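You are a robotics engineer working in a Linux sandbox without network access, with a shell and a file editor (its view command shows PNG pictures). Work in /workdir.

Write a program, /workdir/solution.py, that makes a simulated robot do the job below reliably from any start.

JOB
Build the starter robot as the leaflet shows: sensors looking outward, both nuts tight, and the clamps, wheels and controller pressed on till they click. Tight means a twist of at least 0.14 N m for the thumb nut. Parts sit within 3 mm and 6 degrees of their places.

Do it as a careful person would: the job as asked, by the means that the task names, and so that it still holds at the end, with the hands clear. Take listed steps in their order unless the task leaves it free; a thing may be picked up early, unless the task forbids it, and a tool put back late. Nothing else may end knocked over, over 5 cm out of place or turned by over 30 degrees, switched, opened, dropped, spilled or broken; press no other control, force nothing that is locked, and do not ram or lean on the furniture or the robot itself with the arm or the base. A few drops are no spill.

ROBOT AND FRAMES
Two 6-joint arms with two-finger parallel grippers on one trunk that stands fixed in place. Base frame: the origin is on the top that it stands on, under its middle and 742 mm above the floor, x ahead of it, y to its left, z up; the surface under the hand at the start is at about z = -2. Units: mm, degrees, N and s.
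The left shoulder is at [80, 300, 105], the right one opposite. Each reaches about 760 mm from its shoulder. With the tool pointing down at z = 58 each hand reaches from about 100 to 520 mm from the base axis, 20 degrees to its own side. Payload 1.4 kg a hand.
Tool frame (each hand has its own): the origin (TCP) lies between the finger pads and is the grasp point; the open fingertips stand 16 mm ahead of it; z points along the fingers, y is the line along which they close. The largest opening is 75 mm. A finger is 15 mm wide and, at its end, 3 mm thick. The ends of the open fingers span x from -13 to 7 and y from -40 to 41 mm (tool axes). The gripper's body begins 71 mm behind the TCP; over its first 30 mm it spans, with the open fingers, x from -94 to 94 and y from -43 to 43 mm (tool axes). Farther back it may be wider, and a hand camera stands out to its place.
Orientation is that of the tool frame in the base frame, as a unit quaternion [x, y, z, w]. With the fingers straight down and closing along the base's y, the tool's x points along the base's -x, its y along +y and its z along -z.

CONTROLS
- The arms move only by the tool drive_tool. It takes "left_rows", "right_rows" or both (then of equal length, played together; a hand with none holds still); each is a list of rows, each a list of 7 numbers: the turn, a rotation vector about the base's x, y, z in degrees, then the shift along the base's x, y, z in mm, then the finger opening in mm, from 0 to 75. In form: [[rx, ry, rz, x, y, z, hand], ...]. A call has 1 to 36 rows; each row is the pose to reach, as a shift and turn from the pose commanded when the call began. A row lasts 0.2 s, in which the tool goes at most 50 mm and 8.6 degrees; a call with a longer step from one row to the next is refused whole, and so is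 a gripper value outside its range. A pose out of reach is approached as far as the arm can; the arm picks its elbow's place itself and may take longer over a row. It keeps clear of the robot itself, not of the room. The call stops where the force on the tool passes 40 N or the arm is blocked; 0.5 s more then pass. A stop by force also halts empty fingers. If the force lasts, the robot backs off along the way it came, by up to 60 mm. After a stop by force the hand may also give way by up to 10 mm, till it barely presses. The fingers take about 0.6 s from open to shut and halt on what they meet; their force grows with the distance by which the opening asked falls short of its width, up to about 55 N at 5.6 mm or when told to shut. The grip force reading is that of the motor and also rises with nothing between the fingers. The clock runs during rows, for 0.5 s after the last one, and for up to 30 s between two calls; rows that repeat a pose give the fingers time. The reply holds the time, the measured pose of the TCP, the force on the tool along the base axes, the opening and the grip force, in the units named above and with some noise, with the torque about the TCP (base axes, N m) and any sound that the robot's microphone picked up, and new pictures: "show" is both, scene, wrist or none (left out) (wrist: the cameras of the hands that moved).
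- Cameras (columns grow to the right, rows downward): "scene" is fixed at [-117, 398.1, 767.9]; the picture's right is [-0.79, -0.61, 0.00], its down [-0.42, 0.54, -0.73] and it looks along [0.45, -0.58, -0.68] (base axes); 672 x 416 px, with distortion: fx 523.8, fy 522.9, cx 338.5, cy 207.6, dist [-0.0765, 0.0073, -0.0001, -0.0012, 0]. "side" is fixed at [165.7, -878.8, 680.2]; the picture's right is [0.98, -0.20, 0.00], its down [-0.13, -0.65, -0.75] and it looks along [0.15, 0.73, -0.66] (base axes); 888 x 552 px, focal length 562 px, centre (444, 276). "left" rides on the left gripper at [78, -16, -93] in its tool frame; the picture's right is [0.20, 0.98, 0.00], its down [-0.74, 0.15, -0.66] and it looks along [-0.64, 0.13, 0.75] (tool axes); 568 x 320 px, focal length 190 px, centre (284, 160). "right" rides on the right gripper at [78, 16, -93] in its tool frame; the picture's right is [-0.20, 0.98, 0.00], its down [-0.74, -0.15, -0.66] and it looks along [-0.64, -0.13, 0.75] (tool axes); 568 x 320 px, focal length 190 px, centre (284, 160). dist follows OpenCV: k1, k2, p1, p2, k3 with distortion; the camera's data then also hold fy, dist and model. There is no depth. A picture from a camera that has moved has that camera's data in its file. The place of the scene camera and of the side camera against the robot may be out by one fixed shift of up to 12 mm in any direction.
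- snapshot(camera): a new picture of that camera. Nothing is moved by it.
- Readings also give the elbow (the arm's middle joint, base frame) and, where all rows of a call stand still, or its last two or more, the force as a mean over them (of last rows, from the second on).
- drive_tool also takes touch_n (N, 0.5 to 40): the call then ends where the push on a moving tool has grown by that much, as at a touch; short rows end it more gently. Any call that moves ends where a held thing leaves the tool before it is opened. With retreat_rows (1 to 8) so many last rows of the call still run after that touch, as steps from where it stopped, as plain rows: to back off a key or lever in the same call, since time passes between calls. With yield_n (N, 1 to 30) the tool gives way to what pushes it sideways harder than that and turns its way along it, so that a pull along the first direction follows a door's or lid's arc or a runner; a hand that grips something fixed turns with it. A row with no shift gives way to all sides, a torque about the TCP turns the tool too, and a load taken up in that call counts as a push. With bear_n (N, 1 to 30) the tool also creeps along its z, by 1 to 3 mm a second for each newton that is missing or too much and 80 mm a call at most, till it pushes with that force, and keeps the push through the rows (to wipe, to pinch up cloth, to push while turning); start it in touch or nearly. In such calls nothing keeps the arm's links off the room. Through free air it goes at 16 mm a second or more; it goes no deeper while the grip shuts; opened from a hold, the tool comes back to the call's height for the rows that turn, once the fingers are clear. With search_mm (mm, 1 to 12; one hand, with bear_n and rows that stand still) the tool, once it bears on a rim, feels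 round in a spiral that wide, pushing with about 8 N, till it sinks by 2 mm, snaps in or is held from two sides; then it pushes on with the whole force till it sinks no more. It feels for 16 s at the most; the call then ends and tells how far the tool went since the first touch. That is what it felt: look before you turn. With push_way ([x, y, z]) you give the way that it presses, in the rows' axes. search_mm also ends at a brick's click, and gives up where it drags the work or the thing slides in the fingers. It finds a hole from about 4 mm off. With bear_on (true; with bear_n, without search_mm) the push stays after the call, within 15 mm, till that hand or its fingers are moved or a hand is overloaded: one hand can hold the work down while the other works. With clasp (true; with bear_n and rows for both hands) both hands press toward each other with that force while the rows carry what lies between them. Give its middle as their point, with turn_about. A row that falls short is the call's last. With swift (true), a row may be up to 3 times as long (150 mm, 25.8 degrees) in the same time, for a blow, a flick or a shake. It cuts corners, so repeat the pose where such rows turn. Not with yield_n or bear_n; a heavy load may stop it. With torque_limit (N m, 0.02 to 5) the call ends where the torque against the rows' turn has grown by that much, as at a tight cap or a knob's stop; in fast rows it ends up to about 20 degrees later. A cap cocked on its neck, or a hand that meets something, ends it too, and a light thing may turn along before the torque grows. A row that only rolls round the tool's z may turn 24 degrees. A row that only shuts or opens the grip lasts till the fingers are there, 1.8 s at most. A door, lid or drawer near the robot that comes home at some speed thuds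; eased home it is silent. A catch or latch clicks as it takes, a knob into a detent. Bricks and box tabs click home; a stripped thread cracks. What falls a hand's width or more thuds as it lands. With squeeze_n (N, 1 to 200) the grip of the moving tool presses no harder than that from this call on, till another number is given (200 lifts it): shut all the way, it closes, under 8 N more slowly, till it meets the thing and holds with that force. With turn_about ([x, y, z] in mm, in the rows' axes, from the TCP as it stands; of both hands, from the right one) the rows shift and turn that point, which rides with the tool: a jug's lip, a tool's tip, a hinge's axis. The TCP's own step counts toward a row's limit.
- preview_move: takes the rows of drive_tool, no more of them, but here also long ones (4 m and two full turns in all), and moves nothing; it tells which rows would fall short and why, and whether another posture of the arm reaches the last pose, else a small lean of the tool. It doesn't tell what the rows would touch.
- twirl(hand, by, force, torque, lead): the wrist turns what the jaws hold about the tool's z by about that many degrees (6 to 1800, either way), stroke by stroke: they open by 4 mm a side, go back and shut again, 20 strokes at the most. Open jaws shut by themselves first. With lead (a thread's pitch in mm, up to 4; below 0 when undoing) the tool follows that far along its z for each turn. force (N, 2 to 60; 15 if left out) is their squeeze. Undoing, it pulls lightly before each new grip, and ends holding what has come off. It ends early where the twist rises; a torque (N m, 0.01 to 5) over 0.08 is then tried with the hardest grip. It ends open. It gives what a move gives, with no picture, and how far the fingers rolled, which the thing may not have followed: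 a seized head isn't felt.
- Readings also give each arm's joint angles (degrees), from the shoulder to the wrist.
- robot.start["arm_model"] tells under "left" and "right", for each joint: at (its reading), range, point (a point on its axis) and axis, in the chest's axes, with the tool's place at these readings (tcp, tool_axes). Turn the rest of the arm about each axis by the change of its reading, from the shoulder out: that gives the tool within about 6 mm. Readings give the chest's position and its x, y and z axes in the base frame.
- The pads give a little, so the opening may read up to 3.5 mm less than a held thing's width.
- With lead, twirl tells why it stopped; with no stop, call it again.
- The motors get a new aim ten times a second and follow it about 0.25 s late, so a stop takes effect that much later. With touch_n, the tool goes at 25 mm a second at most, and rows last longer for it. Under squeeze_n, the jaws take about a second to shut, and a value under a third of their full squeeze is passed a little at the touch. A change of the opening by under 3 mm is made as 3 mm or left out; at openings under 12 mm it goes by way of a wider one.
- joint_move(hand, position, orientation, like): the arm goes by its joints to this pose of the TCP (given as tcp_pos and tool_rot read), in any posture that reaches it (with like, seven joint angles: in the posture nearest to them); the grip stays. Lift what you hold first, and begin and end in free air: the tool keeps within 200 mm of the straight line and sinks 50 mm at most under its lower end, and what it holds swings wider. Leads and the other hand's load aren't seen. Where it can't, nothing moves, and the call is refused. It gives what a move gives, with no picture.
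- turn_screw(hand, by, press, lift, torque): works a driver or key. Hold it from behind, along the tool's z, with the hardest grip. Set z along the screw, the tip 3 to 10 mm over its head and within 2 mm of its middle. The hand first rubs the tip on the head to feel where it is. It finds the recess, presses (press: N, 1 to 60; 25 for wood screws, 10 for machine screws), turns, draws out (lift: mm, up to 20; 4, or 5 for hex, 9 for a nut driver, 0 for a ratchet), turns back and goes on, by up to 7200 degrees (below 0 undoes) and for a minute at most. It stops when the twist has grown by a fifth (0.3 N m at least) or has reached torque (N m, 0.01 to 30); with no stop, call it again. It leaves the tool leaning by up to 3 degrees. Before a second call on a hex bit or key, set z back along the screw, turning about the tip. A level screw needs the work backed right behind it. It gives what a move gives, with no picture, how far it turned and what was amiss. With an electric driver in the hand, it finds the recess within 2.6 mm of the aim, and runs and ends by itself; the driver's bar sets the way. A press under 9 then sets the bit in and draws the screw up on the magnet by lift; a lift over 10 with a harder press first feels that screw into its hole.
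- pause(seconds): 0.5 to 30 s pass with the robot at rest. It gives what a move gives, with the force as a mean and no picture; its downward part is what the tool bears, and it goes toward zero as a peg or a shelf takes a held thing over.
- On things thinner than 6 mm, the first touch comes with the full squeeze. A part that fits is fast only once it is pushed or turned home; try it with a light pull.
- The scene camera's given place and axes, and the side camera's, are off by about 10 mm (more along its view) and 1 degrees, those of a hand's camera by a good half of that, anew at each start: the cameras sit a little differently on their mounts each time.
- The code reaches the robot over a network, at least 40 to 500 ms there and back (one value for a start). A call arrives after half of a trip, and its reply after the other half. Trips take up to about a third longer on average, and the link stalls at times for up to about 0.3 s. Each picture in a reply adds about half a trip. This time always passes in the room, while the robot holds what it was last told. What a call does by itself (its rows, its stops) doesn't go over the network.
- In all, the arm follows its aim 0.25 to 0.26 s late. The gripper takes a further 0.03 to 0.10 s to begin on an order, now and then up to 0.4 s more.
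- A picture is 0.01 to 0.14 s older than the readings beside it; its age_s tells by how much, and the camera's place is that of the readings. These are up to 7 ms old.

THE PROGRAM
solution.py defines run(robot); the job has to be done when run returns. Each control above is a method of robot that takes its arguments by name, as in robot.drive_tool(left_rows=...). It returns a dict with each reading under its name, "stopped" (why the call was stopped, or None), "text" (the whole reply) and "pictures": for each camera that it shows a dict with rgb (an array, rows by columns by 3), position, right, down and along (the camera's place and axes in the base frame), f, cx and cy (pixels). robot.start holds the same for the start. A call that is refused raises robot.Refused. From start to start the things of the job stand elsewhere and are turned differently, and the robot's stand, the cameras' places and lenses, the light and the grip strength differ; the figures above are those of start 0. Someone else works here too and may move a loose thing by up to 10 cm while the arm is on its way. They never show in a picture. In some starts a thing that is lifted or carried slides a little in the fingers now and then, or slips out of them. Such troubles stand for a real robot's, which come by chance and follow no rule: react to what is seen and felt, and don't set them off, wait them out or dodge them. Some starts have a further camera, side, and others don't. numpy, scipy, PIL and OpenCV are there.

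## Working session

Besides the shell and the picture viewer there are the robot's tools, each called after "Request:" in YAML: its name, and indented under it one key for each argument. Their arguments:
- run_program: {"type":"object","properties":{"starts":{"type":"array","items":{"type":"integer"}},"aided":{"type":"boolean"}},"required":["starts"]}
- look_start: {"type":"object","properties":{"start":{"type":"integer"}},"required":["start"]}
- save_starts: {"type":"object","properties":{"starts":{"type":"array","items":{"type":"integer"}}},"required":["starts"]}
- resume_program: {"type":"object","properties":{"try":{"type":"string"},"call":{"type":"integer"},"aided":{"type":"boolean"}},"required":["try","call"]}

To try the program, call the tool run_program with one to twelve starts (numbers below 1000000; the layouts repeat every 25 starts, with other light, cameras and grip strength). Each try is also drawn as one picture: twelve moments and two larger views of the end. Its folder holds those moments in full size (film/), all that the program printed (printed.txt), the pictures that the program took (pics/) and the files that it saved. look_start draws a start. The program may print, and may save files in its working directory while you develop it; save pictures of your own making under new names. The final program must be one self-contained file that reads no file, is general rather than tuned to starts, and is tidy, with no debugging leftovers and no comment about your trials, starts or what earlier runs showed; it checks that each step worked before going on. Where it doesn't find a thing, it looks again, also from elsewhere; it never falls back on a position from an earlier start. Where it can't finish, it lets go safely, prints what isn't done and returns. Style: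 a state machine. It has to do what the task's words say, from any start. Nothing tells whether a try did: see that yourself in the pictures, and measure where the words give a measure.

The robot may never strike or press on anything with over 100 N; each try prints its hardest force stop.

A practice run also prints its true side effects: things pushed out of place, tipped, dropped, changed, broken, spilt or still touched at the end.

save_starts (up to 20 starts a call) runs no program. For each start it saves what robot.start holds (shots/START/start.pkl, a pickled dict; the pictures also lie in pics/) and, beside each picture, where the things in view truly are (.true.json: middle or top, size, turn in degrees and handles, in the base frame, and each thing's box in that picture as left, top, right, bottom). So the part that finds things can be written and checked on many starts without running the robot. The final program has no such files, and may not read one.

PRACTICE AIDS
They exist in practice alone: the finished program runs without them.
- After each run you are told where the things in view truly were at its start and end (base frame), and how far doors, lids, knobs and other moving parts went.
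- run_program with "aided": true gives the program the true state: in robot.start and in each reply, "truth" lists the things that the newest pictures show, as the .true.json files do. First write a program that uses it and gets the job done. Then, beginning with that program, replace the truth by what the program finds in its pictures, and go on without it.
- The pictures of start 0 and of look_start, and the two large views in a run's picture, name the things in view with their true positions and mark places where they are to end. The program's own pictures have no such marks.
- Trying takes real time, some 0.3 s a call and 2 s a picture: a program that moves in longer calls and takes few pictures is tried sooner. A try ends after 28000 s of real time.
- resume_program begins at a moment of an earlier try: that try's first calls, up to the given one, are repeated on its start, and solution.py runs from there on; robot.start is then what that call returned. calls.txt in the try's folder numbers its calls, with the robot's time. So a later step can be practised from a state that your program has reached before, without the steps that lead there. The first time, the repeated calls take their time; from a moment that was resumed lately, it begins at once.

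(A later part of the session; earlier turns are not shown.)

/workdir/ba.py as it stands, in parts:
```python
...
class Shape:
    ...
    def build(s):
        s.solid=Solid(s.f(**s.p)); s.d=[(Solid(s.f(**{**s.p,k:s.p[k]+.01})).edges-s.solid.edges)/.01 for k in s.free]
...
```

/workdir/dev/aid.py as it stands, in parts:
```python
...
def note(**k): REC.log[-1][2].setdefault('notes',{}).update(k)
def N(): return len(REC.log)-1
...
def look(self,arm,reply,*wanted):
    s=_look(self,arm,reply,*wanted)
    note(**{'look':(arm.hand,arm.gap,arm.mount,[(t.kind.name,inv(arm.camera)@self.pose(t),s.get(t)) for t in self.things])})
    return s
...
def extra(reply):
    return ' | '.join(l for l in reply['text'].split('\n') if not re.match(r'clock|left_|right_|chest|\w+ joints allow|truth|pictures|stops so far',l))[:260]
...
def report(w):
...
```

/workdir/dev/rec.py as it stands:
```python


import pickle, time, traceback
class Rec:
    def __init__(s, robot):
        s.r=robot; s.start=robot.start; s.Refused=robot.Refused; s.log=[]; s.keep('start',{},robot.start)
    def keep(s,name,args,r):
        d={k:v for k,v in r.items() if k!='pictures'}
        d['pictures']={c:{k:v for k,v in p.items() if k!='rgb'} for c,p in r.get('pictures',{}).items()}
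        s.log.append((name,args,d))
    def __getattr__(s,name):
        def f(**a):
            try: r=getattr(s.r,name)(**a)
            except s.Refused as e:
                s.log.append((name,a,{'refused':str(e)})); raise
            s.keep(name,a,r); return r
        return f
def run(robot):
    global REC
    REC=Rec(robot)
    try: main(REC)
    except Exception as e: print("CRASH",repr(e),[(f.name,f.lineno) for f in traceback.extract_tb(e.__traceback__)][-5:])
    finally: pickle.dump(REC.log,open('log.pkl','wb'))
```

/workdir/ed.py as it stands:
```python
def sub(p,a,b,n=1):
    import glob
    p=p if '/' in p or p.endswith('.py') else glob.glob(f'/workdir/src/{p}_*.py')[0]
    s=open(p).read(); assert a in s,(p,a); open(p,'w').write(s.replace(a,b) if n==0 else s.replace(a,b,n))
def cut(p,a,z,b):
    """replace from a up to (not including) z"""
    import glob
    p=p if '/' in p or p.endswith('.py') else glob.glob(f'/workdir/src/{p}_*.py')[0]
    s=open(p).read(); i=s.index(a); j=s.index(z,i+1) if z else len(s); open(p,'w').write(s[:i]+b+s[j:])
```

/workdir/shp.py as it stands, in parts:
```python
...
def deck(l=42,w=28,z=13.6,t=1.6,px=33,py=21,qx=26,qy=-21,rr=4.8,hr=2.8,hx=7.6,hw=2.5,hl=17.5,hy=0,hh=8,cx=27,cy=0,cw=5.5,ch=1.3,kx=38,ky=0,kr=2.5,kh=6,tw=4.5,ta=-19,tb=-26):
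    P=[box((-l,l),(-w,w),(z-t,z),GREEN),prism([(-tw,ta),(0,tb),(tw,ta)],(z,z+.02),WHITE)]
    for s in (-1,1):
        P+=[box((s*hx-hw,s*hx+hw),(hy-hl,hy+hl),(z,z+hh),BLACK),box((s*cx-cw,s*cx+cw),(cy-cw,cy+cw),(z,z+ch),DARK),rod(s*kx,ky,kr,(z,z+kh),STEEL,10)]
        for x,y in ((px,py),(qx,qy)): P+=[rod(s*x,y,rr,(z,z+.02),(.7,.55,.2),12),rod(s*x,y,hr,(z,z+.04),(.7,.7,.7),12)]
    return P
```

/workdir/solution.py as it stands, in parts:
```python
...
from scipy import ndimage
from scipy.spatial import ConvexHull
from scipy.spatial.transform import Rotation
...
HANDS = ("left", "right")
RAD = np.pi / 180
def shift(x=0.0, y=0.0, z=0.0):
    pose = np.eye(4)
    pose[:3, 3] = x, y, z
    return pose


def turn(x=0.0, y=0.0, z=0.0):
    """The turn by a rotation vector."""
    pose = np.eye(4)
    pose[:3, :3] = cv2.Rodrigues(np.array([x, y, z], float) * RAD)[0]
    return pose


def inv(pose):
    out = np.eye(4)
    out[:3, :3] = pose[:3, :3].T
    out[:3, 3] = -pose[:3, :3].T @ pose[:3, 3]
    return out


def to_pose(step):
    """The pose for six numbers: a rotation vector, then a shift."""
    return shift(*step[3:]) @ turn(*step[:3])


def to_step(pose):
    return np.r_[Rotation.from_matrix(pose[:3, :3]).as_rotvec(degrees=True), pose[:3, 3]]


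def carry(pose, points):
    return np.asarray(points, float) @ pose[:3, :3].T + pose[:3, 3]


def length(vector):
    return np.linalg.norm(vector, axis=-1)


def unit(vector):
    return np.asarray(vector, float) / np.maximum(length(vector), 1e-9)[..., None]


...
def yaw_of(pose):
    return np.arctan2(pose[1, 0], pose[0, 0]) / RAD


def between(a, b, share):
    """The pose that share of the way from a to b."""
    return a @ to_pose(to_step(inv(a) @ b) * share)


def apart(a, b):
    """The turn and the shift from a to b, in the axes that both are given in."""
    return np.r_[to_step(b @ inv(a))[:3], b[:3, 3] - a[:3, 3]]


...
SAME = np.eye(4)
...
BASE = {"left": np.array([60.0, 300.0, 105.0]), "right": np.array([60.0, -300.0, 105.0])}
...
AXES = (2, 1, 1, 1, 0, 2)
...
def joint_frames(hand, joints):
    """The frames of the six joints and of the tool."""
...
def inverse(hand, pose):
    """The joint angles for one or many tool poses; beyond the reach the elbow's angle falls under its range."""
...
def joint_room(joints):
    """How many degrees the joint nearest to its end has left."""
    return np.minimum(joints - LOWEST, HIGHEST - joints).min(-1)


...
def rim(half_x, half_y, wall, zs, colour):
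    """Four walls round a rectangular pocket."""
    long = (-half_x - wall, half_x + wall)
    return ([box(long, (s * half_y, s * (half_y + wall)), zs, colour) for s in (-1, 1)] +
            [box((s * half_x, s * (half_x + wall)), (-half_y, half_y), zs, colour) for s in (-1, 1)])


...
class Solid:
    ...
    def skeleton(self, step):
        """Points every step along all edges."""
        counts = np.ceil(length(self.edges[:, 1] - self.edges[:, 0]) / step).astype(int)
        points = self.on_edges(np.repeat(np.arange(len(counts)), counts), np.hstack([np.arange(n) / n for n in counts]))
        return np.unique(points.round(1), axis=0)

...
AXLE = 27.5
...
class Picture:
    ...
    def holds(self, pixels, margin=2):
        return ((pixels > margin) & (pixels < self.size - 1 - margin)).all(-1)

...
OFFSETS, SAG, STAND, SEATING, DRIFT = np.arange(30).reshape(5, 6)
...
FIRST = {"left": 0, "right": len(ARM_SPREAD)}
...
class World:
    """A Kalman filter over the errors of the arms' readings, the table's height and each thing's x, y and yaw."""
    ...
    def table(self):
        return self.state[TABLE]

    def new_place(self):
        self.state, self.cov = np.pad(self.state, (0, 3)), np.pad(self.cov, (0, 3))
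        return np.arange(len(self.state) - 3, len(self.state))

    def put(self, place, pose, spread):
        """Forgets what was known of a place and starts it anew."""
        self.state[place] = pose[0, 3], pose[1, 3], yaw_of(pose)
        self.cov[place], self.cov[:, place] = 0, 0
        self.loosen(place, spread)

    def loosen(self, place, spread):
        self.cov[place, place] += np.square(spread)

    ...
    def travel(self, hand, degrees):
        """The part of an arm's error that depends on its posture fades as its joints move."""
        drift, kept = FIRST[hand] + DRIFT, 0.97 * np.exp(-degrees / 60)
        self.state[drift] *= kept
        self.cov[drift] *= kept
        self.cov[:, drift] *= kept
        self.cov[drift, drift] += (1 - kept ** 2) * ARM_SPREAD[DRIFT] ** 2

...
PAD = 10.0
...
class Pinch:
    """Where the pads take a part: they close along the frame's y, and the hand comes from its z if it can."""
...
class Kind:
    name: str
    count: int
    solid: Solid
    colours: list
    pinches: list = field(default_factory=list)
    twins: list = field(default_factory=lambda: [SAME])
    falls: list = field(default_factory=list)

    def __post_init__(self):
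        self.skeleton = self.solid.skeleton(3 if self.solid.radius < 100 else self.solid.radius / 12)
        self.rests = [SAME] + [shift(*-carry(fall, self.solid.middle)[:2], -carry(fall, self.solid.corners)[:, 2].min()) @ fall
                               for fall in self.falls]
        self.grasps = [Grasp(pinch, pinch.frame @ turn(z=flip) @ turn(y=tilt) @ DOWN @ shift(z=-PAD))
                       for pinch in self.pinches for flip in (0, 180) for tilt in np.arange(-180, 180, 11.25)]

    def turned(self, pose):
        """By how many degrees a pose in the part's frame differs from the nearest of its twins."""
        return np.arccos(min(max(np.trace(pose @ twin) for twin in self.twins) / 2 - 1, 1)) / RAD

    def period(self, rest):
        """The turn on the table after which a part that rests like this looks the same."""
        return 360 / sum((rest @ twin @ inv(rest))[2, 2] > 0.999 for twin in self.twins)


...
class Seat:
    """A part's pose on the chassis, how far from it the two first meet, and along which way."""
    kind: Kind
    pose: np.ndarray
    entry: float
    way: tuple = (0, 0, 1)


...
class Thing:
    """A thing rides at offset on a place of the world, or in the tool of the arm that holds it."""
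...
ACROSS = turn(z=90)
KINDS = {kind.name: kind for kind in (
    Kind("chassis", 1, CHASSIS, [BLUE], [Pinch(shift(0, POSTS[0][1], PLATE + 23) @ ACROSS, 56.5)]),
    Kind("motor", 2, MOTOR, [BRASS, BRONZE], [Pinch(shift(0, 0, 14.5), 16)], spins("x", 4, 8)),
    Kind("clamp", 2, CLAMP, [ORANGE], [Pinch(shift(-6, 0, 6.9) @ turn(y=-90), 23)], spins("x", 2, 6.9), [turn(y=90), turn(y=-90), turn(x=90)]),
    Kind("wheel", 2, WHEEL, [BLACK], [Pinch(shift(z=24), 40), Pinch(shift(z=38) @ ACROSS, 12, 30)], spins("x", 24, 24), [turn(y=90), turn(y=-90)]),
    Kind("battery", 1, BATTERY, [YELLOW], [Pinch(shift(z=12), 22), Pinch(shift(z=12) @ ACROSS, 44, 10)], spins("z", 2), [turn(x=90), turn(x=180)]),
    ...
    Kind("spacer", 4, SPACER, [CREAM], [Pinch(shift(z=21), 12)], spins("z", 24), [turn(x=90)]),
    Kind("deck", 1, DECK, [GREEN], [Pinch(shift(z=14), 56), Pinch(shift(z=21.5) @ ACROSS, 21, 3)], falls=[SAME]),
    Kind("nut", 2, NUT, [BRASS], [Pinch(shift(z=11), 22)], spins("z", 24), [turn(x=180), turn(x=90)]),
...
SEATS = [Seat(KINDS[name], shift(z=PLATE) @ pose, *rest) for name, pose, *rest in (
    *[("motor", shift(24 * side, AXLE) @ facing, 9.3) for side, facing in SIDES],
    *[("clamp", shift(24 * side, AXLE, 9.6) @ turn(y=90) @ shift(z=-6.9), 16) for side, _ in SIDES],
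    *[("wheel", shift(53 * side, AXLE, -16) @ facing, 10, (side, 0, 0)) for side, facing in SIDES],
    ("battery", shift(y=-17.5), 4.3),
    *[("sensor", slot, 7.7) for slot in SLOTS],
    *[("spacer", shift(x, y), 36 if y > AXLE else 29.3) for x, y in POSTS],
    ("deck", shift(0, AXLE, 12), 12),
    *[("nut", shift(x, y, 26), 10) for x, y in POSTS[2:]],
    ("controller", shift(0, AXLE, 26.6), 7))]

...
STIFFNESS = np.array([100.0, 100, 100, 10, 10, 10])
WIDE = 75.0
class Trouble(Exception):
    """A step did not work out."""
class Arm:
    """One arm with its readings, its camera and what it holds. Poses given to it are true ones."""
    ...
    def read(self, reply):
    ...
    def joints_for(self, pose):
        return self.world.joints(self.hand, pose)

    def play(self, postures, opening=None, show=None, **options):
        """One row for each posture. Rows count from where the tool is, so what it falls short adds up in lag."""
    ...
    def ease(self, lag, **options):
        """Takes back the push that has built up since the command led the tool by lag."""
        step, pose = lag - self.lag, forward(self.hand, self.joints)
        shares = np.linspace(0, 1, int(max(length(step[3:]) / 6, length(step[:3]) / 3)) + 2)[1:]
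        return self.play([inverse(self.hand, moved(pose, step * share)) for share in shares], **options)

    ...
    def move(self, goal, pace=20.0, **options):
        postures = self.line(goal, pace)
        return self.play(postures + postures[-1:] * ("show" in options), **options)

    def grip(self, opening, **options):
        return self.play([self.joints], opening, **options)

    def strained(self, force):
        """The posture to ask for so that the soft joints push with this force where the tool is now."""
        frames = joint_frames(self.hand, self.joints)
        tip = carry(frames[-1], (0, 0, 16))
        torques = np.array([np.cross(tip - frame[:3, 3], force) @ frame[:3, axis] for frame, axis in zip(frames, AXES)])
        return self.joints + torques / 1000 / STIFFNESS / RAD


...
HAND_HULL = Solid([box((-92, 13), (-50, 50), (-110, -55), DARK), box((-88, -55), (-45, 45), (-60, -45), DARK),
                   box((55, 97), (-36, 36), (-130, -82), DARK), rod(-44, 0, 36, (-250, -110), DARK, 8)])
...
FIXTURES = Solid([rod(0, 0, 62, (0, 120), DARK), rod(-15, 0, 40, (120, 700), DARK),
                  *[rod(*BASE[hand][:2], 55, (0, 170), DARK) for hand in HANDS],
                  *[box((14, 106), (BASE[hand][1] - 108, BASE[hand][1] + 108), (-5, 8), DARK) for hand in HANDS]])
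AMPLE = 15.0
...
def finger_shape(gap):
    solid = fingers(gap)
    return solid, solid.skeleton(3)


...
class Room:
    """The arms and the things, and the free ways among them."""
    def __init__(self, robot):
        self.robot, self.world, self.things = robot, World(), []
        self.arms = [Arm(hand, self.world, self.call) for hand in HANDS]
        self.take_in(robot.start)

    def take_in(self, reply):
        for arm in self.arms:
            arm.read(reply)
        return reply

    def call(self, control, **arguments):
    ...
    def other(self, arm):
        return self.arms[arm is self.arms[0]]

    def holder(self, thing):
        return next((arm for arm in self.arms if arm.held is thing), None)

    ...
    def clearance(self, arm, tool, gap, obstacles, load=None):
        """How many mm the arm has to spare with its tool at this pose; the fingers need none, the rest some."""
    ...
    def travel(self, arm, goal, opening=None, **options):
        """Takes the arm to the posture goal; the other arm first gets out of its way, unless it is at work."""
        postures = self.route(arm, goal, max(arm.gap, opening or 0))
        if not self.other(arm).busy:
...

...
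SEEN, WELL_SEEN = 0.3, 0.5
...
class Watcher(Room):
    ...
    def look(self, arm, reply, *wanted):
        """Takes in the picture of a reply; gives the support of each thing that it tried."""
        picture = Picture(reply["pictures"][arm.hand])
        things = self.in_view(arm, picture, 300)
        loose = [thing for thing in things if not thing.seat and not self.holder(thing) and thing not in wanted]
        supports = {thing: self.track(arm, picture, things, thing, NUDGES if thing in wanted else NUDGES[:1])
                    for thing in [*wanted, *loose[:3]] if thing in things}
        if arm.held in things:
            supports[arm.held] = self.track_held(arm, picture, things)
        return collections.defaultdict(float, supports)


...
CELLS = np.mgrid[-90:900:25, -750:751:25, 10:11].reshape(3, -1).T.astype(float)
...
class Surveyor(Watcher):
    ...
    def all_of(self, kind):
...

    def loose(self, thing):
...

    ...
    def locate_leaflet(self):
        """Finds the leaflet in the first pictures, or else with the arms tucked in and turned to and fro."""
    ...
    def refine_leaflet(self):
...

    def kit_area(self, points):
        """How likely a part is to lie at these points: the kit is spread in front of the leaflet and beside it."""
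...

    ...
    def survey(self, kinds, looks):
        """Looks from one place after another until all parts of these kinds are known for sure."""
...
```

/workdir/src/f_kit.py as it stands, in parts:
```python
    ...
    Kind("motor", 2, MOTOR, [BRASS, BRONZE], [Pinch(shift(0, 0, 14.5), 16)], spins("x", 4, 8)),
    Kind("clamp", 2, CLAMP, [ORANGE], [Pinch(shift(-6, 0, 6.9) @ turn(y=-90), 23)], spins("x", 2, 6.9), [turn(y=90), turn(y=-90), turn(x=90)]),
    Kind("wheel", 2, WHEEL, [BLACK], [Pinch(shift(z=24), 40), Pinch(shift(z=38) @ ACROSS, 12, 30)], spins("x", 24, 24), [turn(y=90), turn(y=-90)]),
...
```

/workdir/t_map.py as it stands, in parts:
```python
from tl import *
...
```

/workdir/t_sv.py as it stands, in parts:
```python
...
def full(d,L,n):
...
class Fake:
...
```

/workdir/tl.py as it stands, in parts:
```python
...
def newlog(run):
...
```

```bash
cd /workdir
cat > src/j_plans.py <<'E'
# ------------------------------------------------------------------ choosing arms, grasps and places

PICK_ROOM, LOOSE, HOVER = 14.0, 5.0, 50.0
RELAY_COST = 12.0
HULL_CORNERS = HAND_HULL.corners[ConvexHull(HAND_HULL.corners).vertices]


@dataclass(eq=False)
class Stance:
    """How an arm holds a part at a station: the grasp, and which of the part's twins it is taken on."""
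    station: "Station"
    arm: Arm
    grasp: Grasp
    twin: np.ndarray
    cost: float


class Station:
    """A pose of a part and the ways in which the arms can hold it there; their room is checked when they are asked for."""

    def __init__(self, room, kind, pose, obstacles, cost=0.0, seat=None, rest=None, lies=None):
        self.room, self.kind, self.pose, self.obstacles, self.checked = room, kind, pose, obstacles, {}
        self.seat, self.rest, self.lies = seat, rest, lies
        self.tools = (pose @ np.array(kind.twins))[None] @ np.array([grasp.tool for grasp in kind.grasps])[:, None]
        self.hovers = self.tools @ shift(z=-HOVER)
        lean = np.arccos(np.clip(-self.tools[..., 2, 2], -1, 1)) / RAD
        cost = cost + (lean / (11 if seat else 20)) ** 2 + np.array([grasp.pinch.cost / 2 for grasp in kind.grasps])[:, None]
        if seat:
            chassis = pose @ inv(seat.pose)
            self.hovers = shift(*chassis[:3, :3] @ seat.way * (seat.entry + 3) + (0, 0, 25)) @ self.tools
            cost = cost + 1 - self.tools[..., :2, 0] @ unit(chassis[:2, 3] - pose[:2, 3])
        height = (self.tools[..., 2, :3] @ HULL_CORNERS.T).min(-1) + self.tools[..., 2, 3] - room.world.table
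        self.costs = []
        for arm in room.arms:
            off = room.world.state[FIRST[arm.hand] + OFFSETS]
            spare = np.minimum(*(joint_room(inverse(arm.hand, tools) - off) for tools in (self.tools, self.hovers)))
            crowded = np.maximum(320 - length(pose[:2, 3] - BASE[room.other(arm).hand][:2]), 0) / 6
            self.costs.append(np.where((spare > 4) & (lean < 62) & (height > 2), cost + crowded + np.maximum(16 - spare, 0) ** 2 / 40, np.inf))
        self.bounds = np.min(self.costs, axis=2)

    def best(self, side, index):
        """The cheapest stance with room for this arm and grasp, or None."""
        if (side, index) not in self.checked:
            arm, grasp, costs = self.room.arms[side], self.kind.grasps[index], self.costs[side][index]
            gap, best = min(grasp.pinch.width + (LOOSE if self.seat else PICK_ROOM), WIDE), None
            for twin in np.argsort(costs):
                if costs[twin] >= (best.cost if best else np.inf):
                    break
                tool, hover = self.room.over_table(self.tools[index, twin], gap), self.hovers[index, twin]
                spare = AMPLE if tool[2, 3] - self.tools[index, twin, 2, 3] < 4 else -1
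                for pose in (tool, between(tool, hover, 0.3), hover):
                    spare = min(spare, self.room.clearance(arm, pose, gap, self.obstacles)) if spare > 0 else spare
                cost = costs[twin] + 6 * max(1.5 - spare, 0)
                if spare > 0 and cost < (best.cost if best else np.inf):
                    best = Stance(self, arm, grasp, self.kind.twins[twin], cost)
            self.checked[side, index] = best
            self.bounds[side, index] = best.cost if best else np.inf
        return self.checked[side, index]


def carry_costs(heres, theres):
    """The least that it can cost to carry a part from each of some stations to each of others."""
    bounds = np.array([there.bounds for there in theres]).reshape(len(theres), -1)
    return np.array([(here.bounds.ravel() + bounds).min(1) for here in heres])


def settle(here, there):
    """The two stances that seem cheapest for a carry, or None if they had yet to be checked."""
    key = np.unravel_index((here.bounds + there.bounds).argmin(), here.bounds.shape)
    if key in here.checked and key in there.checked:
        return here.best(*key), there.best(*key)
    if here.best(*key):
        there.best(*key)
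    return None


def first_carry(starts, goals, relays=(), stops=0):
    """The cost and the first two stances of the cheapest way from a start to a goal with so many stops at relays."""
    legs = list(zip([starts] + [[take for _, take in relays]] * stops, [[put for put, _ in relays]] * stops + [goals]))
    while starts and goals and (relays or not stops):
        totals, sources = np.zeros(len(starts)), []
        for heres, theres in legs:
            costs = totals[:, None] + carry_costs(heres, theres)
            totals = costs.min(0)
            sources.append(costs.argmin(0))
        if np.isinf(totals.min()):
            break
        index, carries = totals.argmin(), []
        for (heres, theres), source in zip(legs[::-1], sources[::-1]):
            carries.append(settle(heres[source[index]], theres[index]))
            index = source[index]
        if all(carries):
            return totals.min(), carries[-1]
    return np.inf, None


class Planner(Surveyor):
    @property
    def chassis(self):
        return self.all_of(KINDS["chassis"])[0]

    def over_table(self, tool, gap):
        """The tool's pose, raised as far as its fingertips need to clear the table."""
        lowest = carry(tool, finger_shape(round(gap))[0].corners)[:, 2].min()
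        return shift(z=max(self.world.table + 1.6 - lowest, 0)) @ tool

    def room_at(self, points, *ignored):
        """How far each of these points on the table is from the nearest thing."""
        outlines = [carry(pose, kind.skeleton) for kind, pose in self.obstacles(*ignored)] + [FIXTURES.skeleton(15)]
        behind = carry(inv(self.pose(self.leaflet)), points)[:, 1] > -30
        return KDTree(np.vstack(outlines)[:, :2]).query(points[:, :2])[0] * (self.kit_area(points) > 0.4) * ~behind

    def free_spots(self, kind, *ignored):
        """Roomy places that were seen to be bare and that one arm or both reach well, each with a cost."""
        room = self.room_at(CELLS, *ignored) - kind.solid.radius
        strain = [(np.maximum(np.abs(length(CELLS[:, :2] - BASE[hand][:2]) - 330) - 70, 0) / 50) ** 2 for hand in HANDS]
        cost = np.where(room > 18, (np.maximum(70 - room, 0) / 25) ** 2 + 6 * np.minimum(self.unseen, 1), np.inf)
        cost += length(CELLS - self.middle(self.chassis)) / 150
        spots = {}
        for wanted in (*strain, sum(strain)):
            total = cost + wanted
            for _ in range(3):
                spots[total.argmin()] = cost[total.argmin()]
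                total = np.where(length(CELLS - CELLS[total.argmin()]) < 60, np.inf, total)
        return [(CELLS[index], cost) for index, cost in spots.items()]

    def relays(self, kind, *ignored):
        """Pairs of stations at which a part can be put down, if need be leaning so that it tips upright, and taken again."""
        obstacles, pairs = self.obstacles(*ignored), []
        for ((x, y, _), cost), (rest, leans) in itertools.product(self.free_spots(kind, *ignored), kind.stands()):
            for yaw in np.arange(0, kind.period(rest), 45):
                lies = shift(x, y, self.world.table) @ turn(z=yaw) @ rest
                take = Station(self, kind, lies, obstacles)
                for lean in leans:
                    pose = lies @ turn(y=lean)
                    pose = shift(z=self.world.table - carry(pose, kind.solid.corners)[:, 2].min()) @ pose
                    pairs.append((Station(self, kind, pose, obstacles, RELAY_COST + cost + (lean / 9) ** 2, rest=rest, lies=lies), take))
        return pairs

    def seat_stations(self, seats, chassis=None):
        """The stations of these seats, with the chassis where it is or at another pose."""
        change = SAME if chassis is None else chassis @ inv(self.pose(self.chassis))
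        built = [thing for thing in self.things if thing.place is self.chassis.place and not self.holder(thing)]
        obstacles = self.obstacles(*built) + [(thing.kind, change @ self.pose(thing)) for thing in built]
        return [Station(self, seat.kind, change @ self.pose(self.chassis) @ seat.pose, obstacles, seat=seat) for seat in seats]

    def plan(self, seats):
        """The loose part to take next for one of these seats, and the stances to take it and to put it."""
        kind = seats[0].kind
        starts = {Station(self, kind, self.pose(thing), self.obstacles(thing)): thing for thing in self.all_of(kind) if self.loose(thing)}
        goals, relays = self.seat_stations(seats), None
        cost, stances = first_carry(list(starts), goals)
        for stops in (1, 2):
            if cost > (RELAY_COST + 8) * stops ** 2:
                relays = relays or self.relays(kind)
                cost, stances = min((cost, stances), first_carry(list(starts), goals, relays, stops), key=lambda way: way[0])
        if not stances:
            raise Trouble(f"no {kind.name} can be brought to its place")
        log("plan", kind.name, round(cost), stances[0].arm.hand, stances[0].station.pose[:2, 3], stances[1].station.pose[:2, 3], tilts(stances))
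        return starts[stances[0].station], *stances


E
cat > src/k_skills.py <<'E'
# ------------------------------------------------------------------ taking, setting down and fitting parts

PUSHES = (8, 13, 18, 23, 28)
HOME = 1.2


class Lost(Trouble):
    """A thing is not where it was thought to be."""

    def __init__(self, thing):
        super().__init__(f"the {thing.kind.name} is not where it was")
        self.thing = thing


class Handler(Planner):
    def watch(self, arm, reply, thing):
        """Takes in a picture that has to show the thing, and what the arm holds."""
        supports = self.look(arm, reply, thing)
        for wanted in (arm.held, thing):
            if wanted and supports[wanted] < SEEN * (0.5 if wanted is arm.held else 1):
                raise Lost(wanted)
        return supports

    def pick(self, thing, stance):
        arm, pinch = stance.arm, stance.grasp.pinch
        gap = min(pinch.width + PICK_ROOM, WIDE)

        def tool(back):
            return self.over_table(self.pose(thing) @ stance.twin @ stance.grasp.tool, gap) @ shift(z=-back)

        self.watch(arm, self.travel(arm, arm.joints_for(tool(HOVER)), gap, show="wrist"), thing)
        self.watch(arm, arm.move(tool(22), show="wrist"), thing)
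        self.look(arm, arm.move(tool(6), 8, show="wrist"), thing)
        arm.move(tool(0), 4)
        self.look(arm, arm.grip(pinch.width + 5, show="wrist"), thing)
        pads = shift(z=-PAD) @ inv(arm.tool) @ self.pose(thing) @ stance.twin @ stance.grasp.tool @ shift(z=PAD)
        arm.grip(0, squeeze_n=30)
        if not -4 < arm.gap - pinch.width < 2:
            raise Lost(thing)
        if thing.kind.name + " stand" in KINDS and thing.offset is SAME:
            self.things.append(Thing(KINDS[thing.kind.name + " stand"], thing.place, SAME))
        pads = to_pose(to_step(pads) * (0, 1, 0, 1, 0, 1))
        arm.held, arm.pinch = thing, pinch
        arm.first_hold = thing.offset = shift(z=PAD) @ pads @ shift(z=-PAD) @ inv(stance.grasp.tool)
        arm.move(shift(z=12) @ arm.tool @ shift(z=-3), 5)
        self.watch(arm, arm.move(shift(z=10) @ arm.tool @ shift(z=-25), show="wrist"), thing)
        log(" picked", round(arm.gap - pinch.width, 1), to_step(thing.offset @ stance.grasp.tool))

    def release(self, arm, room):
        arm.grip(arm.pinch.width + room)
        arm.held = None

    def lower(self, arm, height, way=(0, 0, 1)):
        """Goes against the way until height() is nil or the tool is held up; tells whether it went all the way."""
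        while height() > 0.3:
            before = height()
            step = min(before + 0.7, 10)
            arm.move(shift(*np.multiply(way, -step)) @ arm.tool, 2.5)
            if before - height() < step - 2.5 or before - height() < 0.3:
                break
        return height() < HOME

    def set_down(self, thing, stance):
        """Puts the held part on the table at a station."""
        arm, station = stance.arm, stance.station

        def tool(height):
            return shift(z=height) @ station.pose @ stance.twin @ inv(thing.offset)

        def height():
            return carry(self.pose(thing), thing.kind.solid.corners)[:, 2].min() - self.world.table + 2

        self.watch(arm, self.travel(arm, arm.joints_for(tool(35)), show="wrist"), thing)
        self.watch(arm, arm.move(tool(6), 10, show="wrist"), thing)
        lag = arm.lag
        self.lower(arm, height)
        arm.ease(lag)
        log(" set", round(height() - 2, 1))
        lies = shift(*self.middle(thing) - carry(station.lies, thing.kind.solid.middle)) @ station.lies
        self.release(arm, PICK_ROOM)
        thing.place, thing.offset = self.world.new_place(), station.rest
        self.world.put(thing.place, lies @ inv(station.rest), (3, 3, 4))
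        self.watch(arm, arm.move(arm.tool @ shift(z=-HOVER), 8, show="wrist"), thing)

    def seat_tool(self, thing, stance, height):
        """The tool's pose with the held part that far short of its seat."""
        seat = stance.station.seat
        return self.pose(self.chassis) @ shift(*np.multiply(seat.way, height)) @ seat.pose @ stance.twin @ inv(thing.offset)

    def seat_error(self, thing, stance):
        """The turn and shift of the held part from its seat, in the chassis' axes."""
        middle = shift(*thing.kind.solid.middle)
        return apart(stance.station.seat.pose @ stance.twin @ middle, inv(self.pose(self.chassis)) @ self.pose(thing) @ middle)

    def seat_height(self, thing, stance):
        return self.seat_error(thing, stance)[3:] @ stance.station.seat.way

    def wiggle(self, arm, way, radius):
        """Circles once across the way."""
        one = unit(np.cross(way, (0.3, 0.4, 0.5)))
        sizes = radius * np.r_[0.5, np.ones(8), 0.5, 0]
        steps = [size * (one * np.cos(0.9 * index) + np.cross(way, one) * np.sin(0.9 * index)) for index, size in enumerate(sizes)]
        return arm.play([arm.joints_for(shift(*step) @ arm.tool) for step in steps])

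    def line_up(self, thing, stance):
        """Brings the held part to just short of where it meets its seat."""
        arm, seat = stance.arm, stance.station.seat
        for height in (9, 4.5, 1.8, 4, 1.8, 4, 1.8):
            self.watch(arm, arm.move(self.seat_tool(thing, stance, seat.entry + height), 6, show="wrist"), self.chassis)
            if height < 2 and length(np.cross(self.seat_error(thing, stance)[3:], seat.way)) < 0.8:
                break

    def enter(self, thing, stance):
        """Starts the held part into its seat, feeling round where it meets the rim."""
        arm, seat = stance.arm, stance.station.seat
        hover = shift(z=25) @ self.seat_tool(thing, stance, seat.entry + 3)
        self.watch(arm, self.travel(arm, arm.joints_for(hover), show="wrist"), self.chassis)
        for _ in range(4):
            self.line_up(thing, stance)
            log(" above", self.seat_error(thing, stance))
            lag, way = arm.lag, self.pose(self.chassis)[:3, :3] @ seat.way
            arm.move(self.seat_tool(thing, stance, seat.entry - 3), 2)
            for radius in (1.5, 2.5, 3.5, 4.5, None):
                log("  in", self.seat_error(thing, stance), arm.force)
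                if self.seat_height(thing, stance) < seat.entry - 1.5:
                    return lag
                if radius:
                    self.wiggle(arm, way, radius)
            arm.ease(lag)
            self.world.loosen(self.chassis.place, 1)
        raise Trouble(f"the {thing.kind.name} does not go in")

    def push(self, arm, lag, force):
        """Presses with a force and lets off again."""
        arm.ease(lag + arm.strain(force))
        log("  push", force.round(), arm.force)
        self.world.loosen(self.chassis.place, 1)
        return arm.ease(lag, show="wrist")

    def fit(self, thing, stance):
        """Puts the held part into its seat and presses it home."""
        arm, seat, clicks = stance.arm, stance.station.seat, self.clicks
        lag = self.enter(thing, stance)
        way, height = self.pose(self.chassis)[:3, :3] @ seat.way, functools.partial(self.seat_height, thing, stance)
        for force in PUSHES:
            self.lower(arm, height, way)
            self.look(arm, self.push(arm, lag, -way * force), self.chassis)
            log("  pushed", self.seat_error(thing, stance), self.clicks - clicks)
            if self.clicks > clicks or (height() < HOME and not seat.clicks):
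                break
        self.release(arm, LOOSE)
        thing.place, thing.offset, thing.seat = self.chassis.place, seat.pose, seat
        self.look(arm, arm.move(arm.tool @ shift(z=-40), 8, show="wrist"), self.chassis)


E
python3 - <<'E'
from ed import *
sub('a','import ConvexHull','import ConvexHull, KDTree')
cut('g','    def strained',None,'''    def strain(self, force):
        """By how much to lead the soft joints so that they push with this force where the tool is now."""
        frames = joint_frames(self.hand, self.joints)
        tip = carry(frames[-1], (0, 0, 16))
        torques = np.array([np.cross(tip - frame[:3, 3], force) @ frame[:3, axis] for frame, axis in zip(frames, AXES)])
        return torques / 1000 / STIFFNESS / RAD


''')
sub('h','self.robot, self.world, self.things = robot, World(), []','self.robot, self.world, self.things, self.clicks = robot, World(), [], 0')
sub('h','''            arm.read(reply)
''','''            arm.read(reply)
        self.clicks += "click" in reply["text"]
''')
sub('i','''for thing in [*wanted, *loose[:3]] if thing in things}''','''for thing in [*wanted, *loose[:3]] if thing in things and not self.holder(thing)}''')
sub('i','if not thing.seat and not self.holder(thing) and thing not in wanted]','if thing.kind.pinches and not thing.seat and not self.holder(thing) and thing not in wanted]')
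sub('f','''    falls: list = field(default_factory=list)
''','''    falls: list = field(default_factory=list)
    leans: dict = field(default_factory=lambda: {0: 0})
''')
sub('f','''    def turned(self''','''    def stands(self):
        """The rests in which the part may be put down, each with the leans from which it tips back into it."""
        return [(self.rests[index], np.arange(-lean, lean + 1, 11.25)) for index, lean in self.leans.items()]

    def turned(self''')
sub('f','''    entry: float
''','''    entry: float
    clicks: bool = False
''')
sub('f','[turn(y=90), turn(y=-90), turn(x=90)]),','[turn(y=90), turn(y=-90), turn(x=90)],\n         {0: 0, 1: 22.5}),')
sub('f','[Pinch(shift(z=14), 56), Pinch(shift(z=21.5) @ ACROSS, 21, 3)]','[Pinch(shift(z=21.5) @ ACROSS, 21)]')
sub('f','@ facing, 9.3)','@ facing, 9.5)'); sub('f','shift(z=-6.9), 16)','shift(z=-6.9), 16, True)'); sub('f','10, (side, 0, 0))','10, True, (side, 0, 0))'); sub('f','slot, 7.7)','slot, 7.9)'); sub('f','36 if y > AXLE else 29.3','37 if y > AXLE else 30.7'); sub('f','26.6), 7))]','26.6), 7, True))]')
E
cat >> dev/aid.py <<'E'
LOG=open('dbg.txt','w') if __name__!='solution' and 'newlog' not in globals() else None
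def log(*a): print(N(),*a,file=LOG,flush=True)
def tilts(sts): return [round(np.arcsin((s.station.pose@s.twin@s.grasp.tool)[2,0])/RAD) for s in sts]
_take=Room.take_in
def take_in(self,reply):
    if N() and extra(reply): log('   >',extra(reply))
    return _take(self,reply)
Room.take_in=take_in
def snapshot(w):
    idx=lambda x,xs:next((i for i,y in enumerate(xs) if y is x),None)
    return dict(state=w.world.state,cov=w.world.cov,unseen=w.unseen,upset=[k.name for k in w.upset],
      things=[(t.kind.name,t.place,t.offset,idx(t.offset,t.kind.rests),idx(t.seat,SEATS),t.belief,t.lead) for t in w.things],
      arms=[(a.mount,a.command,a.opening) for a in w.arms])
def save(w):
    pickle.dump(snapshot(w),open(f'state_{N()}.pkl','wb')); note(world=(w.world.state,None,[(t.kind.name,t.place,t.offset) for t in w.things]))
def restore(w,s):
    w.world.state,w.world.cov,w.unseen,w.upset=s['state'],s['cov'],s['unseen'],{KINDS[k] for k in s['upset']}
    w.things=[Thing(KINDS[k],p,o if r is None else KINDS[k].rests[r],None if se is None else SEATS[se],b,l) for k,p,o,r,se,b,l in s['things']]
    w.leaflet=w.all_of(KINDS['leaflet'])[0]; w.views*=6
    for a,v in zip(w.arms,s['arms']): a.mount,a.command,a.opening=v
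STATE=None


E
cat > mk.sh <<'E'
#!/bin/bash
# [RESUME=runs/X/state_N.pkl] ./mk.sh exp/X.py
cd /workdir; cat src/*.py dev/rec.py dev/aid.py "$@" > solution.py
[ -n "$RESUME" ] && echo "import base64; STATE=pickle.loads(base64.b64decode('$(base64 -w0 $RESUME)'))" >> solution.py
python3 -c "import solution"
E
cat > exp/b1.py <<'E'
def main(robot):
    t=time.time(); w=Handler(robot)
    if STATE: restore(w,STATE)
    else:
        w.locate_leaflet(); w.survey([k for k in KINDS.values() if k.pinches],36); w.refine_leaflet(); report(w)
    for name in ('motor','motor','clamp','clamp'):
        for k in range(3):
            seats=[s for s in SEATS if s.kind.name==name and not any(t.seat is s for t in w.things)]
            if not seats: break
            save(w); t=time.time(); th,a,b=w.plan(seats); log('t',round(time.time()-t))
            w.pick(th,a)
            if b.station.seat: w.fit(th,b); break
            w.set_down(th,b)
    save(w)
E
./mk.sh exp/b1.py
cat > t_plan.py <<'E'
from t_sv import *
import t_sv
for run in sys.argv[1:]:
    d,L=newlog(run); t_sv.REC=Rec(Fake(full(d,L,0))); import tl; tl.log=log; tl.tilts=tilts; w=Handler(t_sv.REC)
    st,cov,things=[e[2]['notes']['world'] for e in L if 'world' in e[2].get('notes',{})][0]; w.world.state=st
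    w.things=[Thing(KINDS[k],p,SAME) for k,p,o in things]; w.leaflet=w.all_of(KINDS['leaflet'])[0]; print(run,w.pose(w.chassis)[:2,3])
    for s0 in SEATS:
        seats=[s for s in SEATS if s.kind is s0.kind and not any(t.seat is s for t in w.things)]
        for k in range(4):
            t=time.time()
            try: th,a,b=w.plan(seats)
            except Trouble as e: print(e,round(time.time()-t)); break
            if time.time()-t>2: print('   t',round(time.time()-t))
            if b.station.seat: th.place,th.offset,th.seat=w.chassis.place,b.station.seat.pose,b.station.seat; break
            th.offset=b.station.rest; P=b.station.lies@inv(th.offset); w.world.state[th.place]=P[0,3],P[1,3],yaw_of(P)
E
timeout 500 python3 t_plan.py 021_start11
```

```text
021_start11 [285.4  68.4]
0 plan motor 2 left [240.4 151.7] [310.3  95.1] [0, 0]
0 plan motor 3 left [273.  -57.6] [315.2  47.3] [-11, -11]
no clamp can be brought to its place 1
no clamp can be brought to its place 1
0 plan wheel 0 left [254.9 292.9] [318.2  18.5] [0, 0]
0 plan wheel 25 right [125.5 -99.2] [260. -75.] [0, 0]
0 plan wheel 6 right [260. -75.] [307.4 123.9] [-11, -11]
0 plan battery 1 left [404.6 134. ] [268.   66.6] [0, 0]
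0 plan sensor 0 left [179.9  -3.9] [246.4  32.2] [0, 0]
0 plan sensor 6 right [ 172.1 -148.7] [233.2  63. ] [0, 0]
0 plan sensor 10 right [ 358.  -336.3] [239.9  96. ] [0, 0]
0 plan spacer 0 left [301.1 145.7] [330.4 106.2] [0, 0]
0 plan spacer 0 left [145.1  38.2] [289.2  95. ] [0, 0]
0 plan spacer 1 right [ 157.  -227.5] [294.6  43.1] [0, 0]
0 plan spacer 1 left [379.7 -43.6] [337.1  40.5] [-11, -11]
0 plan deck 0 left [346.9 261.2] [312.8  71.2] [0, 0]
0 plan nut 1 right [ 195.5 -208.3] [337.1  40.5] [0, 0]
0 plan nut 4 right [ 473.2 -223.2] [330.4 106.2] [11, 11]
0 plan controller 0 left [159.2 202.5] [312.8  71.2] [0, 0]
```

```bash
cd /workdir && python3 - <<'E'
from ed import *
sub('f','[Pinch(shift(-6, 0, 6.9) @ turn(y=-90), 23)]','[Pinch(shift(x, 0, 6.9) @ turn(y=-90), 23) for x in (-4, -8.8)]')
sub('j','14.0, 5.0, 50.0','14.0, 3.0, 50.0')
sub('j','''self.obstacles)) if spare > 0 else spare''','''self.obstacles)) if spare > -1 else spare''')
sub('j','if spare > 0 and cost','if spare > (-1 if self.seat else 0.5) and cost')
E
timeout 500 python3 t_plan.py 021_start11 021_start6 021_start17 021_start14 | grep -v '^0 plan [a-z]* [0-9] '
```

```text
021_start11 [285.4  68.4]
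0 plan clamp 59 left [182.9 138.2] [285. -75.] [0, 0]
0 plan clamp 39 left [285. -75.] [153.1 125. ] [-45, 34]
0 plan clamp 61 right [460.5 -57.1] [285. -75.] [0, 0]
0 plan clamp 41 right [285. -75.] [214.9 -79.9] [-45, 34]
0 plan clamp 12 right [214.9 -79.9] [314.5  54.2] [0, 0]
0 plan wheel 25 right [125.5 -99.2] [260. -75.] [0, 0]
0 plan sensor 10 right [ 358.  -336.3] [239.9  96. ] [0, 0]
021_start6 [341.7 -82.3]
0 plan motor 19 right [171.3 116.8] [ 367.8 -107.8] [-11, -11]
0 plan clamp 39 left [218.6 162.7] [239.9  -4.9] [34, -45]
0 plan clamp 66 right [406.2  15.6] [235.   0.] [-11, -11]
0 plan clamp 44 left [235.   0.] [385.   43.1] [-45, 34]
0 plan clamp 14 right [385.   43.1] [ 374.7 -107.3] [-11, -11]
0 plan wheel 20 right [ 115.4 -196.2] [ 291.  -113.8] [0, 0]
0 plan sensor 22 right [ 442.  -127.8] [210. -75.] [-23, -23]
021_start17 [250.9 109.8]
0 plan clamp 41 right [214.2 -12.1] [305.1 -29.9] [34, -45]
0 plan clamp 62 right [213.7 -77.1] [185.   0.] [0, 0]
0 plan clamp 42 right [185.   0.] [305.1 -29.9] [34, -45]
0 plan clamp 13 right [305.1 -29.9] [249.3  68.4] [0, 0]
0 plan wheel 36 left [121.2  57.8] [260. -50.] [11, 11]
0 plan wheel 16 left [260. -50.] [196.  133.2] [0, 0]
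0 plan sensor 13 left [ 98.4 -28.3] [291.5 143.2] [22, 22]
0 plan sensor 27 right [  -6.7 -176.2] [260. -75.] [22, 22]
0 plan spacer 10 left [148.  -47.3] [229.3 125.8] [0, 0]
021_start14 [439.7 -93.1]
0 plan clamp 42 right [ 281.8 -332.5] [ 378.1 -350. ] [22, -45]
0 plan clamp 66 right [421.5  44.2] [ 310. -350.] [-23, -23]
0 plan clamp 43 right [ 310. -350.] [ 403.1 -350. ] [34, -45]
0 plan clamp 14 right [ 403.1 -350. ] [ 458.8 -129.7] [-11, -11]
0 plan wheel 14 right [ 441.8 -255.4] [ 380.4 -100. ] [-34, -34]
0 plan sensor 22 right [ 534.8 -298.7] [ 435. -300.] [-11, -11]
no sensor can be brought to its place 0
no spacer can be brought to its place 0
0 plan deck 25 right [234.   43.6] [ 435. -325.] [0, 0]
```

```bash
cd /workdir && ./mk.sh exp/b1.py
```

```text
(no output)
```

Request:
run_program:
  starts: [11,6,19]
  aided: true

```text
start 11: the program ran to its end; ended at 113 s after 34 calls; force stops 0; side effects: none; picture: runs/022_start11/film.png
truly, at the start (base frame, mm): robot chassis middle [286.0, 73.0, 16.0], turned -83.0 degrees; square motor middle [237.0, 164.0, -1.0], turned 104.0 degrees; square motor middle [274.0, -61.0, -1.0], turned 83.0 degrees; spacer middle [300.0, 151.0, 3.0], turned -128.0 degrees; spacer middle [162.0, -224.0, 3.0], turned -113.0 degrees; spacer middle [146.0, 41.0, 3.0], turned 160.0 degrees; spacer middle [383.0, -38.0, 3.0], turned 116.0 degrees; deck board middle [344.0, 268.0, 8.0], turned -95.0 degrees; yellow battery middle [404.0, 141.0, -1.0], turned -109.0 degrees; wall sensor middle [175.0, -146.0, 5.0], turned -10.0 degrees; wall sensor middle [182.0, -2.0, 5.0], turned 16.0 degrees; wall sensor middle [362.0, -333.0, 5.0], turned -63.0 degrees; motor clamp middle [464.0, -50.0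, -2.0], turned -62.0 degrees; drive wheel middle [251.0, 298.0, 15.0], turned -77.0 degrees; thumb nut middle [479.0, -217.0, -1.0], turned -42.0 degrees; motor clamp middle [182.0, 142.0, -2.0], turned -122.0 degrees
truly, at the end (base frame, mm): robot chassis middle [287.0, 72.0, 16.0], turned -82.0 degrees; square motor middle [310.0, 107.0, 12.0], turned 81.0 degrees; square motor middle [350.0, -39.0, -1.0], turned 78.0 degrees; spacer middle [300.0, 151.0, 3.0], turned -128.0 degrees; spacer middle [162.0, -224.0, 3.0], turned -113.0 degrees; spacer middle [146.0, 41.0, 3.0], turned 160.0 degrees; spacer middle [383.0, -38.0, 3.0], turned 116.0 degrees; deck board middle [344.0, 268.0, 8.0], turned -95.0 degrees; yellow battery middle [404.0, 141.0, -1.0], turned -109.0 degrees; wall sensor middle [175.0, -146.0, 5.0], turned -10.0 degrees; wall sensor middle [182.0, -2.0, 5.0], turned 16.0 degrees; wall sensor middle [362.0, -333.0, 5.0], turned -63.0 degrees; motor clamp middle [464.0, -50.0, -2.0], turned -62.0 degrees; drive wheel middle [251.0, 298.0, 15.0], turned -77.0 degrees; thumb nut middle [479.0, -217.0, -1.0], turned -42.0 degrees; motor clamp middle [182.0, 142.0, -2.0], turned -122.0 degrees
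err 5 7 6 7 6 7 6 7 6 6 7 6 5 6 5 7 | lack [] unsure [] table -5.0
CRASH Lost('the motor is not where it was') [('run', 1754), ('main', 1825), ('pick', 1609), ('watch', 1599)]

start 6: the program ran to its end; ended at 616 s after 211 calls; force stops 0; side effects: sr chassis is still touched; sr motor does not stay where it was left; sr clamp does not stay where it was left; picture: runs/022_start6/film.png
truly, at the start (base frame, mm): robot chassis middle [356.0, -81.0, 23.0], turned -176.0 degrees; square motor middle [185.0, 126.0, 7.0], turned 89.0 degrees; square motor middle [247.0, -67.0, 7.0], turned 85.0 degrees; spacer middle [246.0, 118.0, 11.0], turned 92.0 degrees; spacer middle [199.0, 45.0, 11.0], turned 84.0 degrees; spacer middle [174.0, -144.0, 11.0], turned -146.0 degrees; spacer middle [288.0, -196.0, 11.0], turned -117.0 degrees; deck board middle [380.0, 259.0, 16.0], turned -69.0 degrees; yellow battery middle [389.0, 391.0, 6.0], turned 124.0 degrees; wall sensor middle [284.0, -347.0, 13.0], turned -100.0 degrees; wall sensor middle [457.0, -126.0, 13.0], turned -122.0 degrees; wall sensor middle [438.0, -255.0, 13.0], turned -1.0 degrees; motor clamp middle [231.0, 165.0, 6.0], turned 33.0 degrees; drive wheel middle [144.0, 217.0, 22.0], turned -123.0 degrees; thumb nut middle [301.0, 73.0, 6.0], turned 111.0 degrees; motor clamp middle [421.0, 17.0, 6.0], turned 18.0 degrees
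truly, at the end (base frame, mm): robot chassis middle [339.0, -87.0, 51.0], turned -180.0 degrees; square motor middle [371.0, -114.0, 46.0], turned 64.0 degrees; square motor middle [308.0, -115.0, 48.0], turned -107.0 degrees; spacer middle [246.0, 118.0, 11.0], turned 92.0 degrees; spacer middle [199.0, 45.0, 11.0], turned 84.0 degrees; spacer middle [174.0, -144.0, 11.0], turned -146.0 degrees; spacer middle [288.0, -196.0, 11.0], turned -117.0 degrees; deck board middle [380.0, 259.0, 16.0], turned -69.0 degrees; yellow battery middle [389.0, 391.0, 6.0], turned 124.0 degrees; wall sensor middle [284.0, -347.0, 13.0], turned -100.0 degrees; wall sensor middle [457.0, -126.0, 13.0], turned -122.0 degrees; wall sensor middle [438.0, -255.0, 13.0], turned -1.0 degrees; motor clamp middle [315.0, -115.0, 50.0], turned 0.0 degrees; drive wheel middle [144.0, 217.0, 22.0], turned -123.0 degrees; thumb nut middle [301.0, 73.0, 6.0], turned 111.0 degrees; motor clamp middle [364.0, -114.0, 48.0], turned -1.0 degrees
err 12 motor[185.0, 126.0]:12 motor[247.0, -67.0]:13 spacer[246.0, 118.0]:12 spacer[199.0, 45.0]:13 spacer[174.0, -144.0]:13 spacer[288.0, -196.0]:14 11 10 sensor[284.0, -347.0]:14 sensor[457.0, -126.0]:14 sensor[438.0, -255.0]:13 12 10 nut[301.0, 73.0]:12 clamp[421.0, 17.0]:12 | lack [] unsure [] table -2.2

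start 19: the program ran to its end; ended at 207 s after 75 calls; force stops 0; side effects: none; picture: runs/022_start19/film.png
truly, at the start (base frame, mm): robot chassis middle [309.0, 26.0, 17.0], turned 1.0 degrees; square motor middle [175.0, 63.0, 1.0], turned 77.0 degrees; square motor middle [391.0, -88.0, 1.0], turned 118.0 degrees; spacer middle [398.0, 91.0, 5.0], turned 81.0 degrees; spacer middle [471.0, -2.0, 5.0], turned 92.0 degrees; spacer middle [385.0, 289.0, 5.0], turned -94.0 degrees; spacer middle [237.0, 131.0, 5.0], turned 45.0 degrees; deck board middle [475.0, 257.0, 10.0], turned -101.0 degrees; yellow battery middle [335.0, 340.0, 0.0], turned -101.0 degrees; wall sensor middle [443.0, -148.0, 7.0], turned -36.0 degrees; wall sensor middle [509.0, -208.0, 7.0], turned 47.0 degrees; wall sensor middle [288.0, -267.0, 7.0], turned -152.0 degrees; motor clamp middle [386.0, 199.0, 0.0], turned -54.0 degrees; drive wheel middle [313.0, 220.0, 16.0], turned -73.0 degrees; thumb nut middle [405.0, 22.0, 0.0], turned 34.0 degrees; motor clamp middle [484.0, 155.0, 0.0], turned 35.0 degrees
truly, at the end (base frame, mm): robot chassis middle [309.0, 25.0, 17.0], turned 0.0 degrees; square motor middle [277.0, 53.0, 13.0], turned 128.0 degrees; square motor middle [340.0, 52.0, 15.0], turned 120.0 degrees; spacer middle [398.0, 91.0, 5.0], turned 81.0 degrees; spacer middle [471.0, -2.0, 5.0], turned 92.0 degrees; spacer middle [385.0, 289.0, 5.0], turned -94.0 degrees; spacer middle [237.0, 131.0, 5.0], turned 45.0 degrees; deck board middle [475.0, 257.0, 10.0], turned -101.0 degrees; yellow battery middle [335.0, 340.0, 0.0], turned -101.0 degrees; wall sensor middle [443.0, -148.0, 7.0], turned -36.0 degrees; wall sensor middle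 [509.0, -208.0, 7.0], turned 47.0 degrees; wall sensor middle [288.0, -267.0, 7.0], turned -152.0 degrees; motor clamp middle [330.0, 132.0, 0.0], turned -55.0 degrees; drive wheel middle [313.0, 220.0, 16.0], turned -73.0 degrees; thumb nut middle [405.0, 22.0, 0.0], turned 34.0 degrees; motor clamp middle [484.0, 155.0, 0.0], turned 35.0 degrees
err 6 6 9 8 9 spacer[385.0, 289.0]:13 8 deck[475.0, 257.0]:14 battery[335.0, 340.0]:13 10 sensor[509.0, -208.0]:13 12 11 11 9 12 | lack [] unsure [] table -5.9
CRASH Lost('the clamp is not where it was') [('run', 1754), ('main', 1825), ('pick', 1609), ('watch', 1599)]
```

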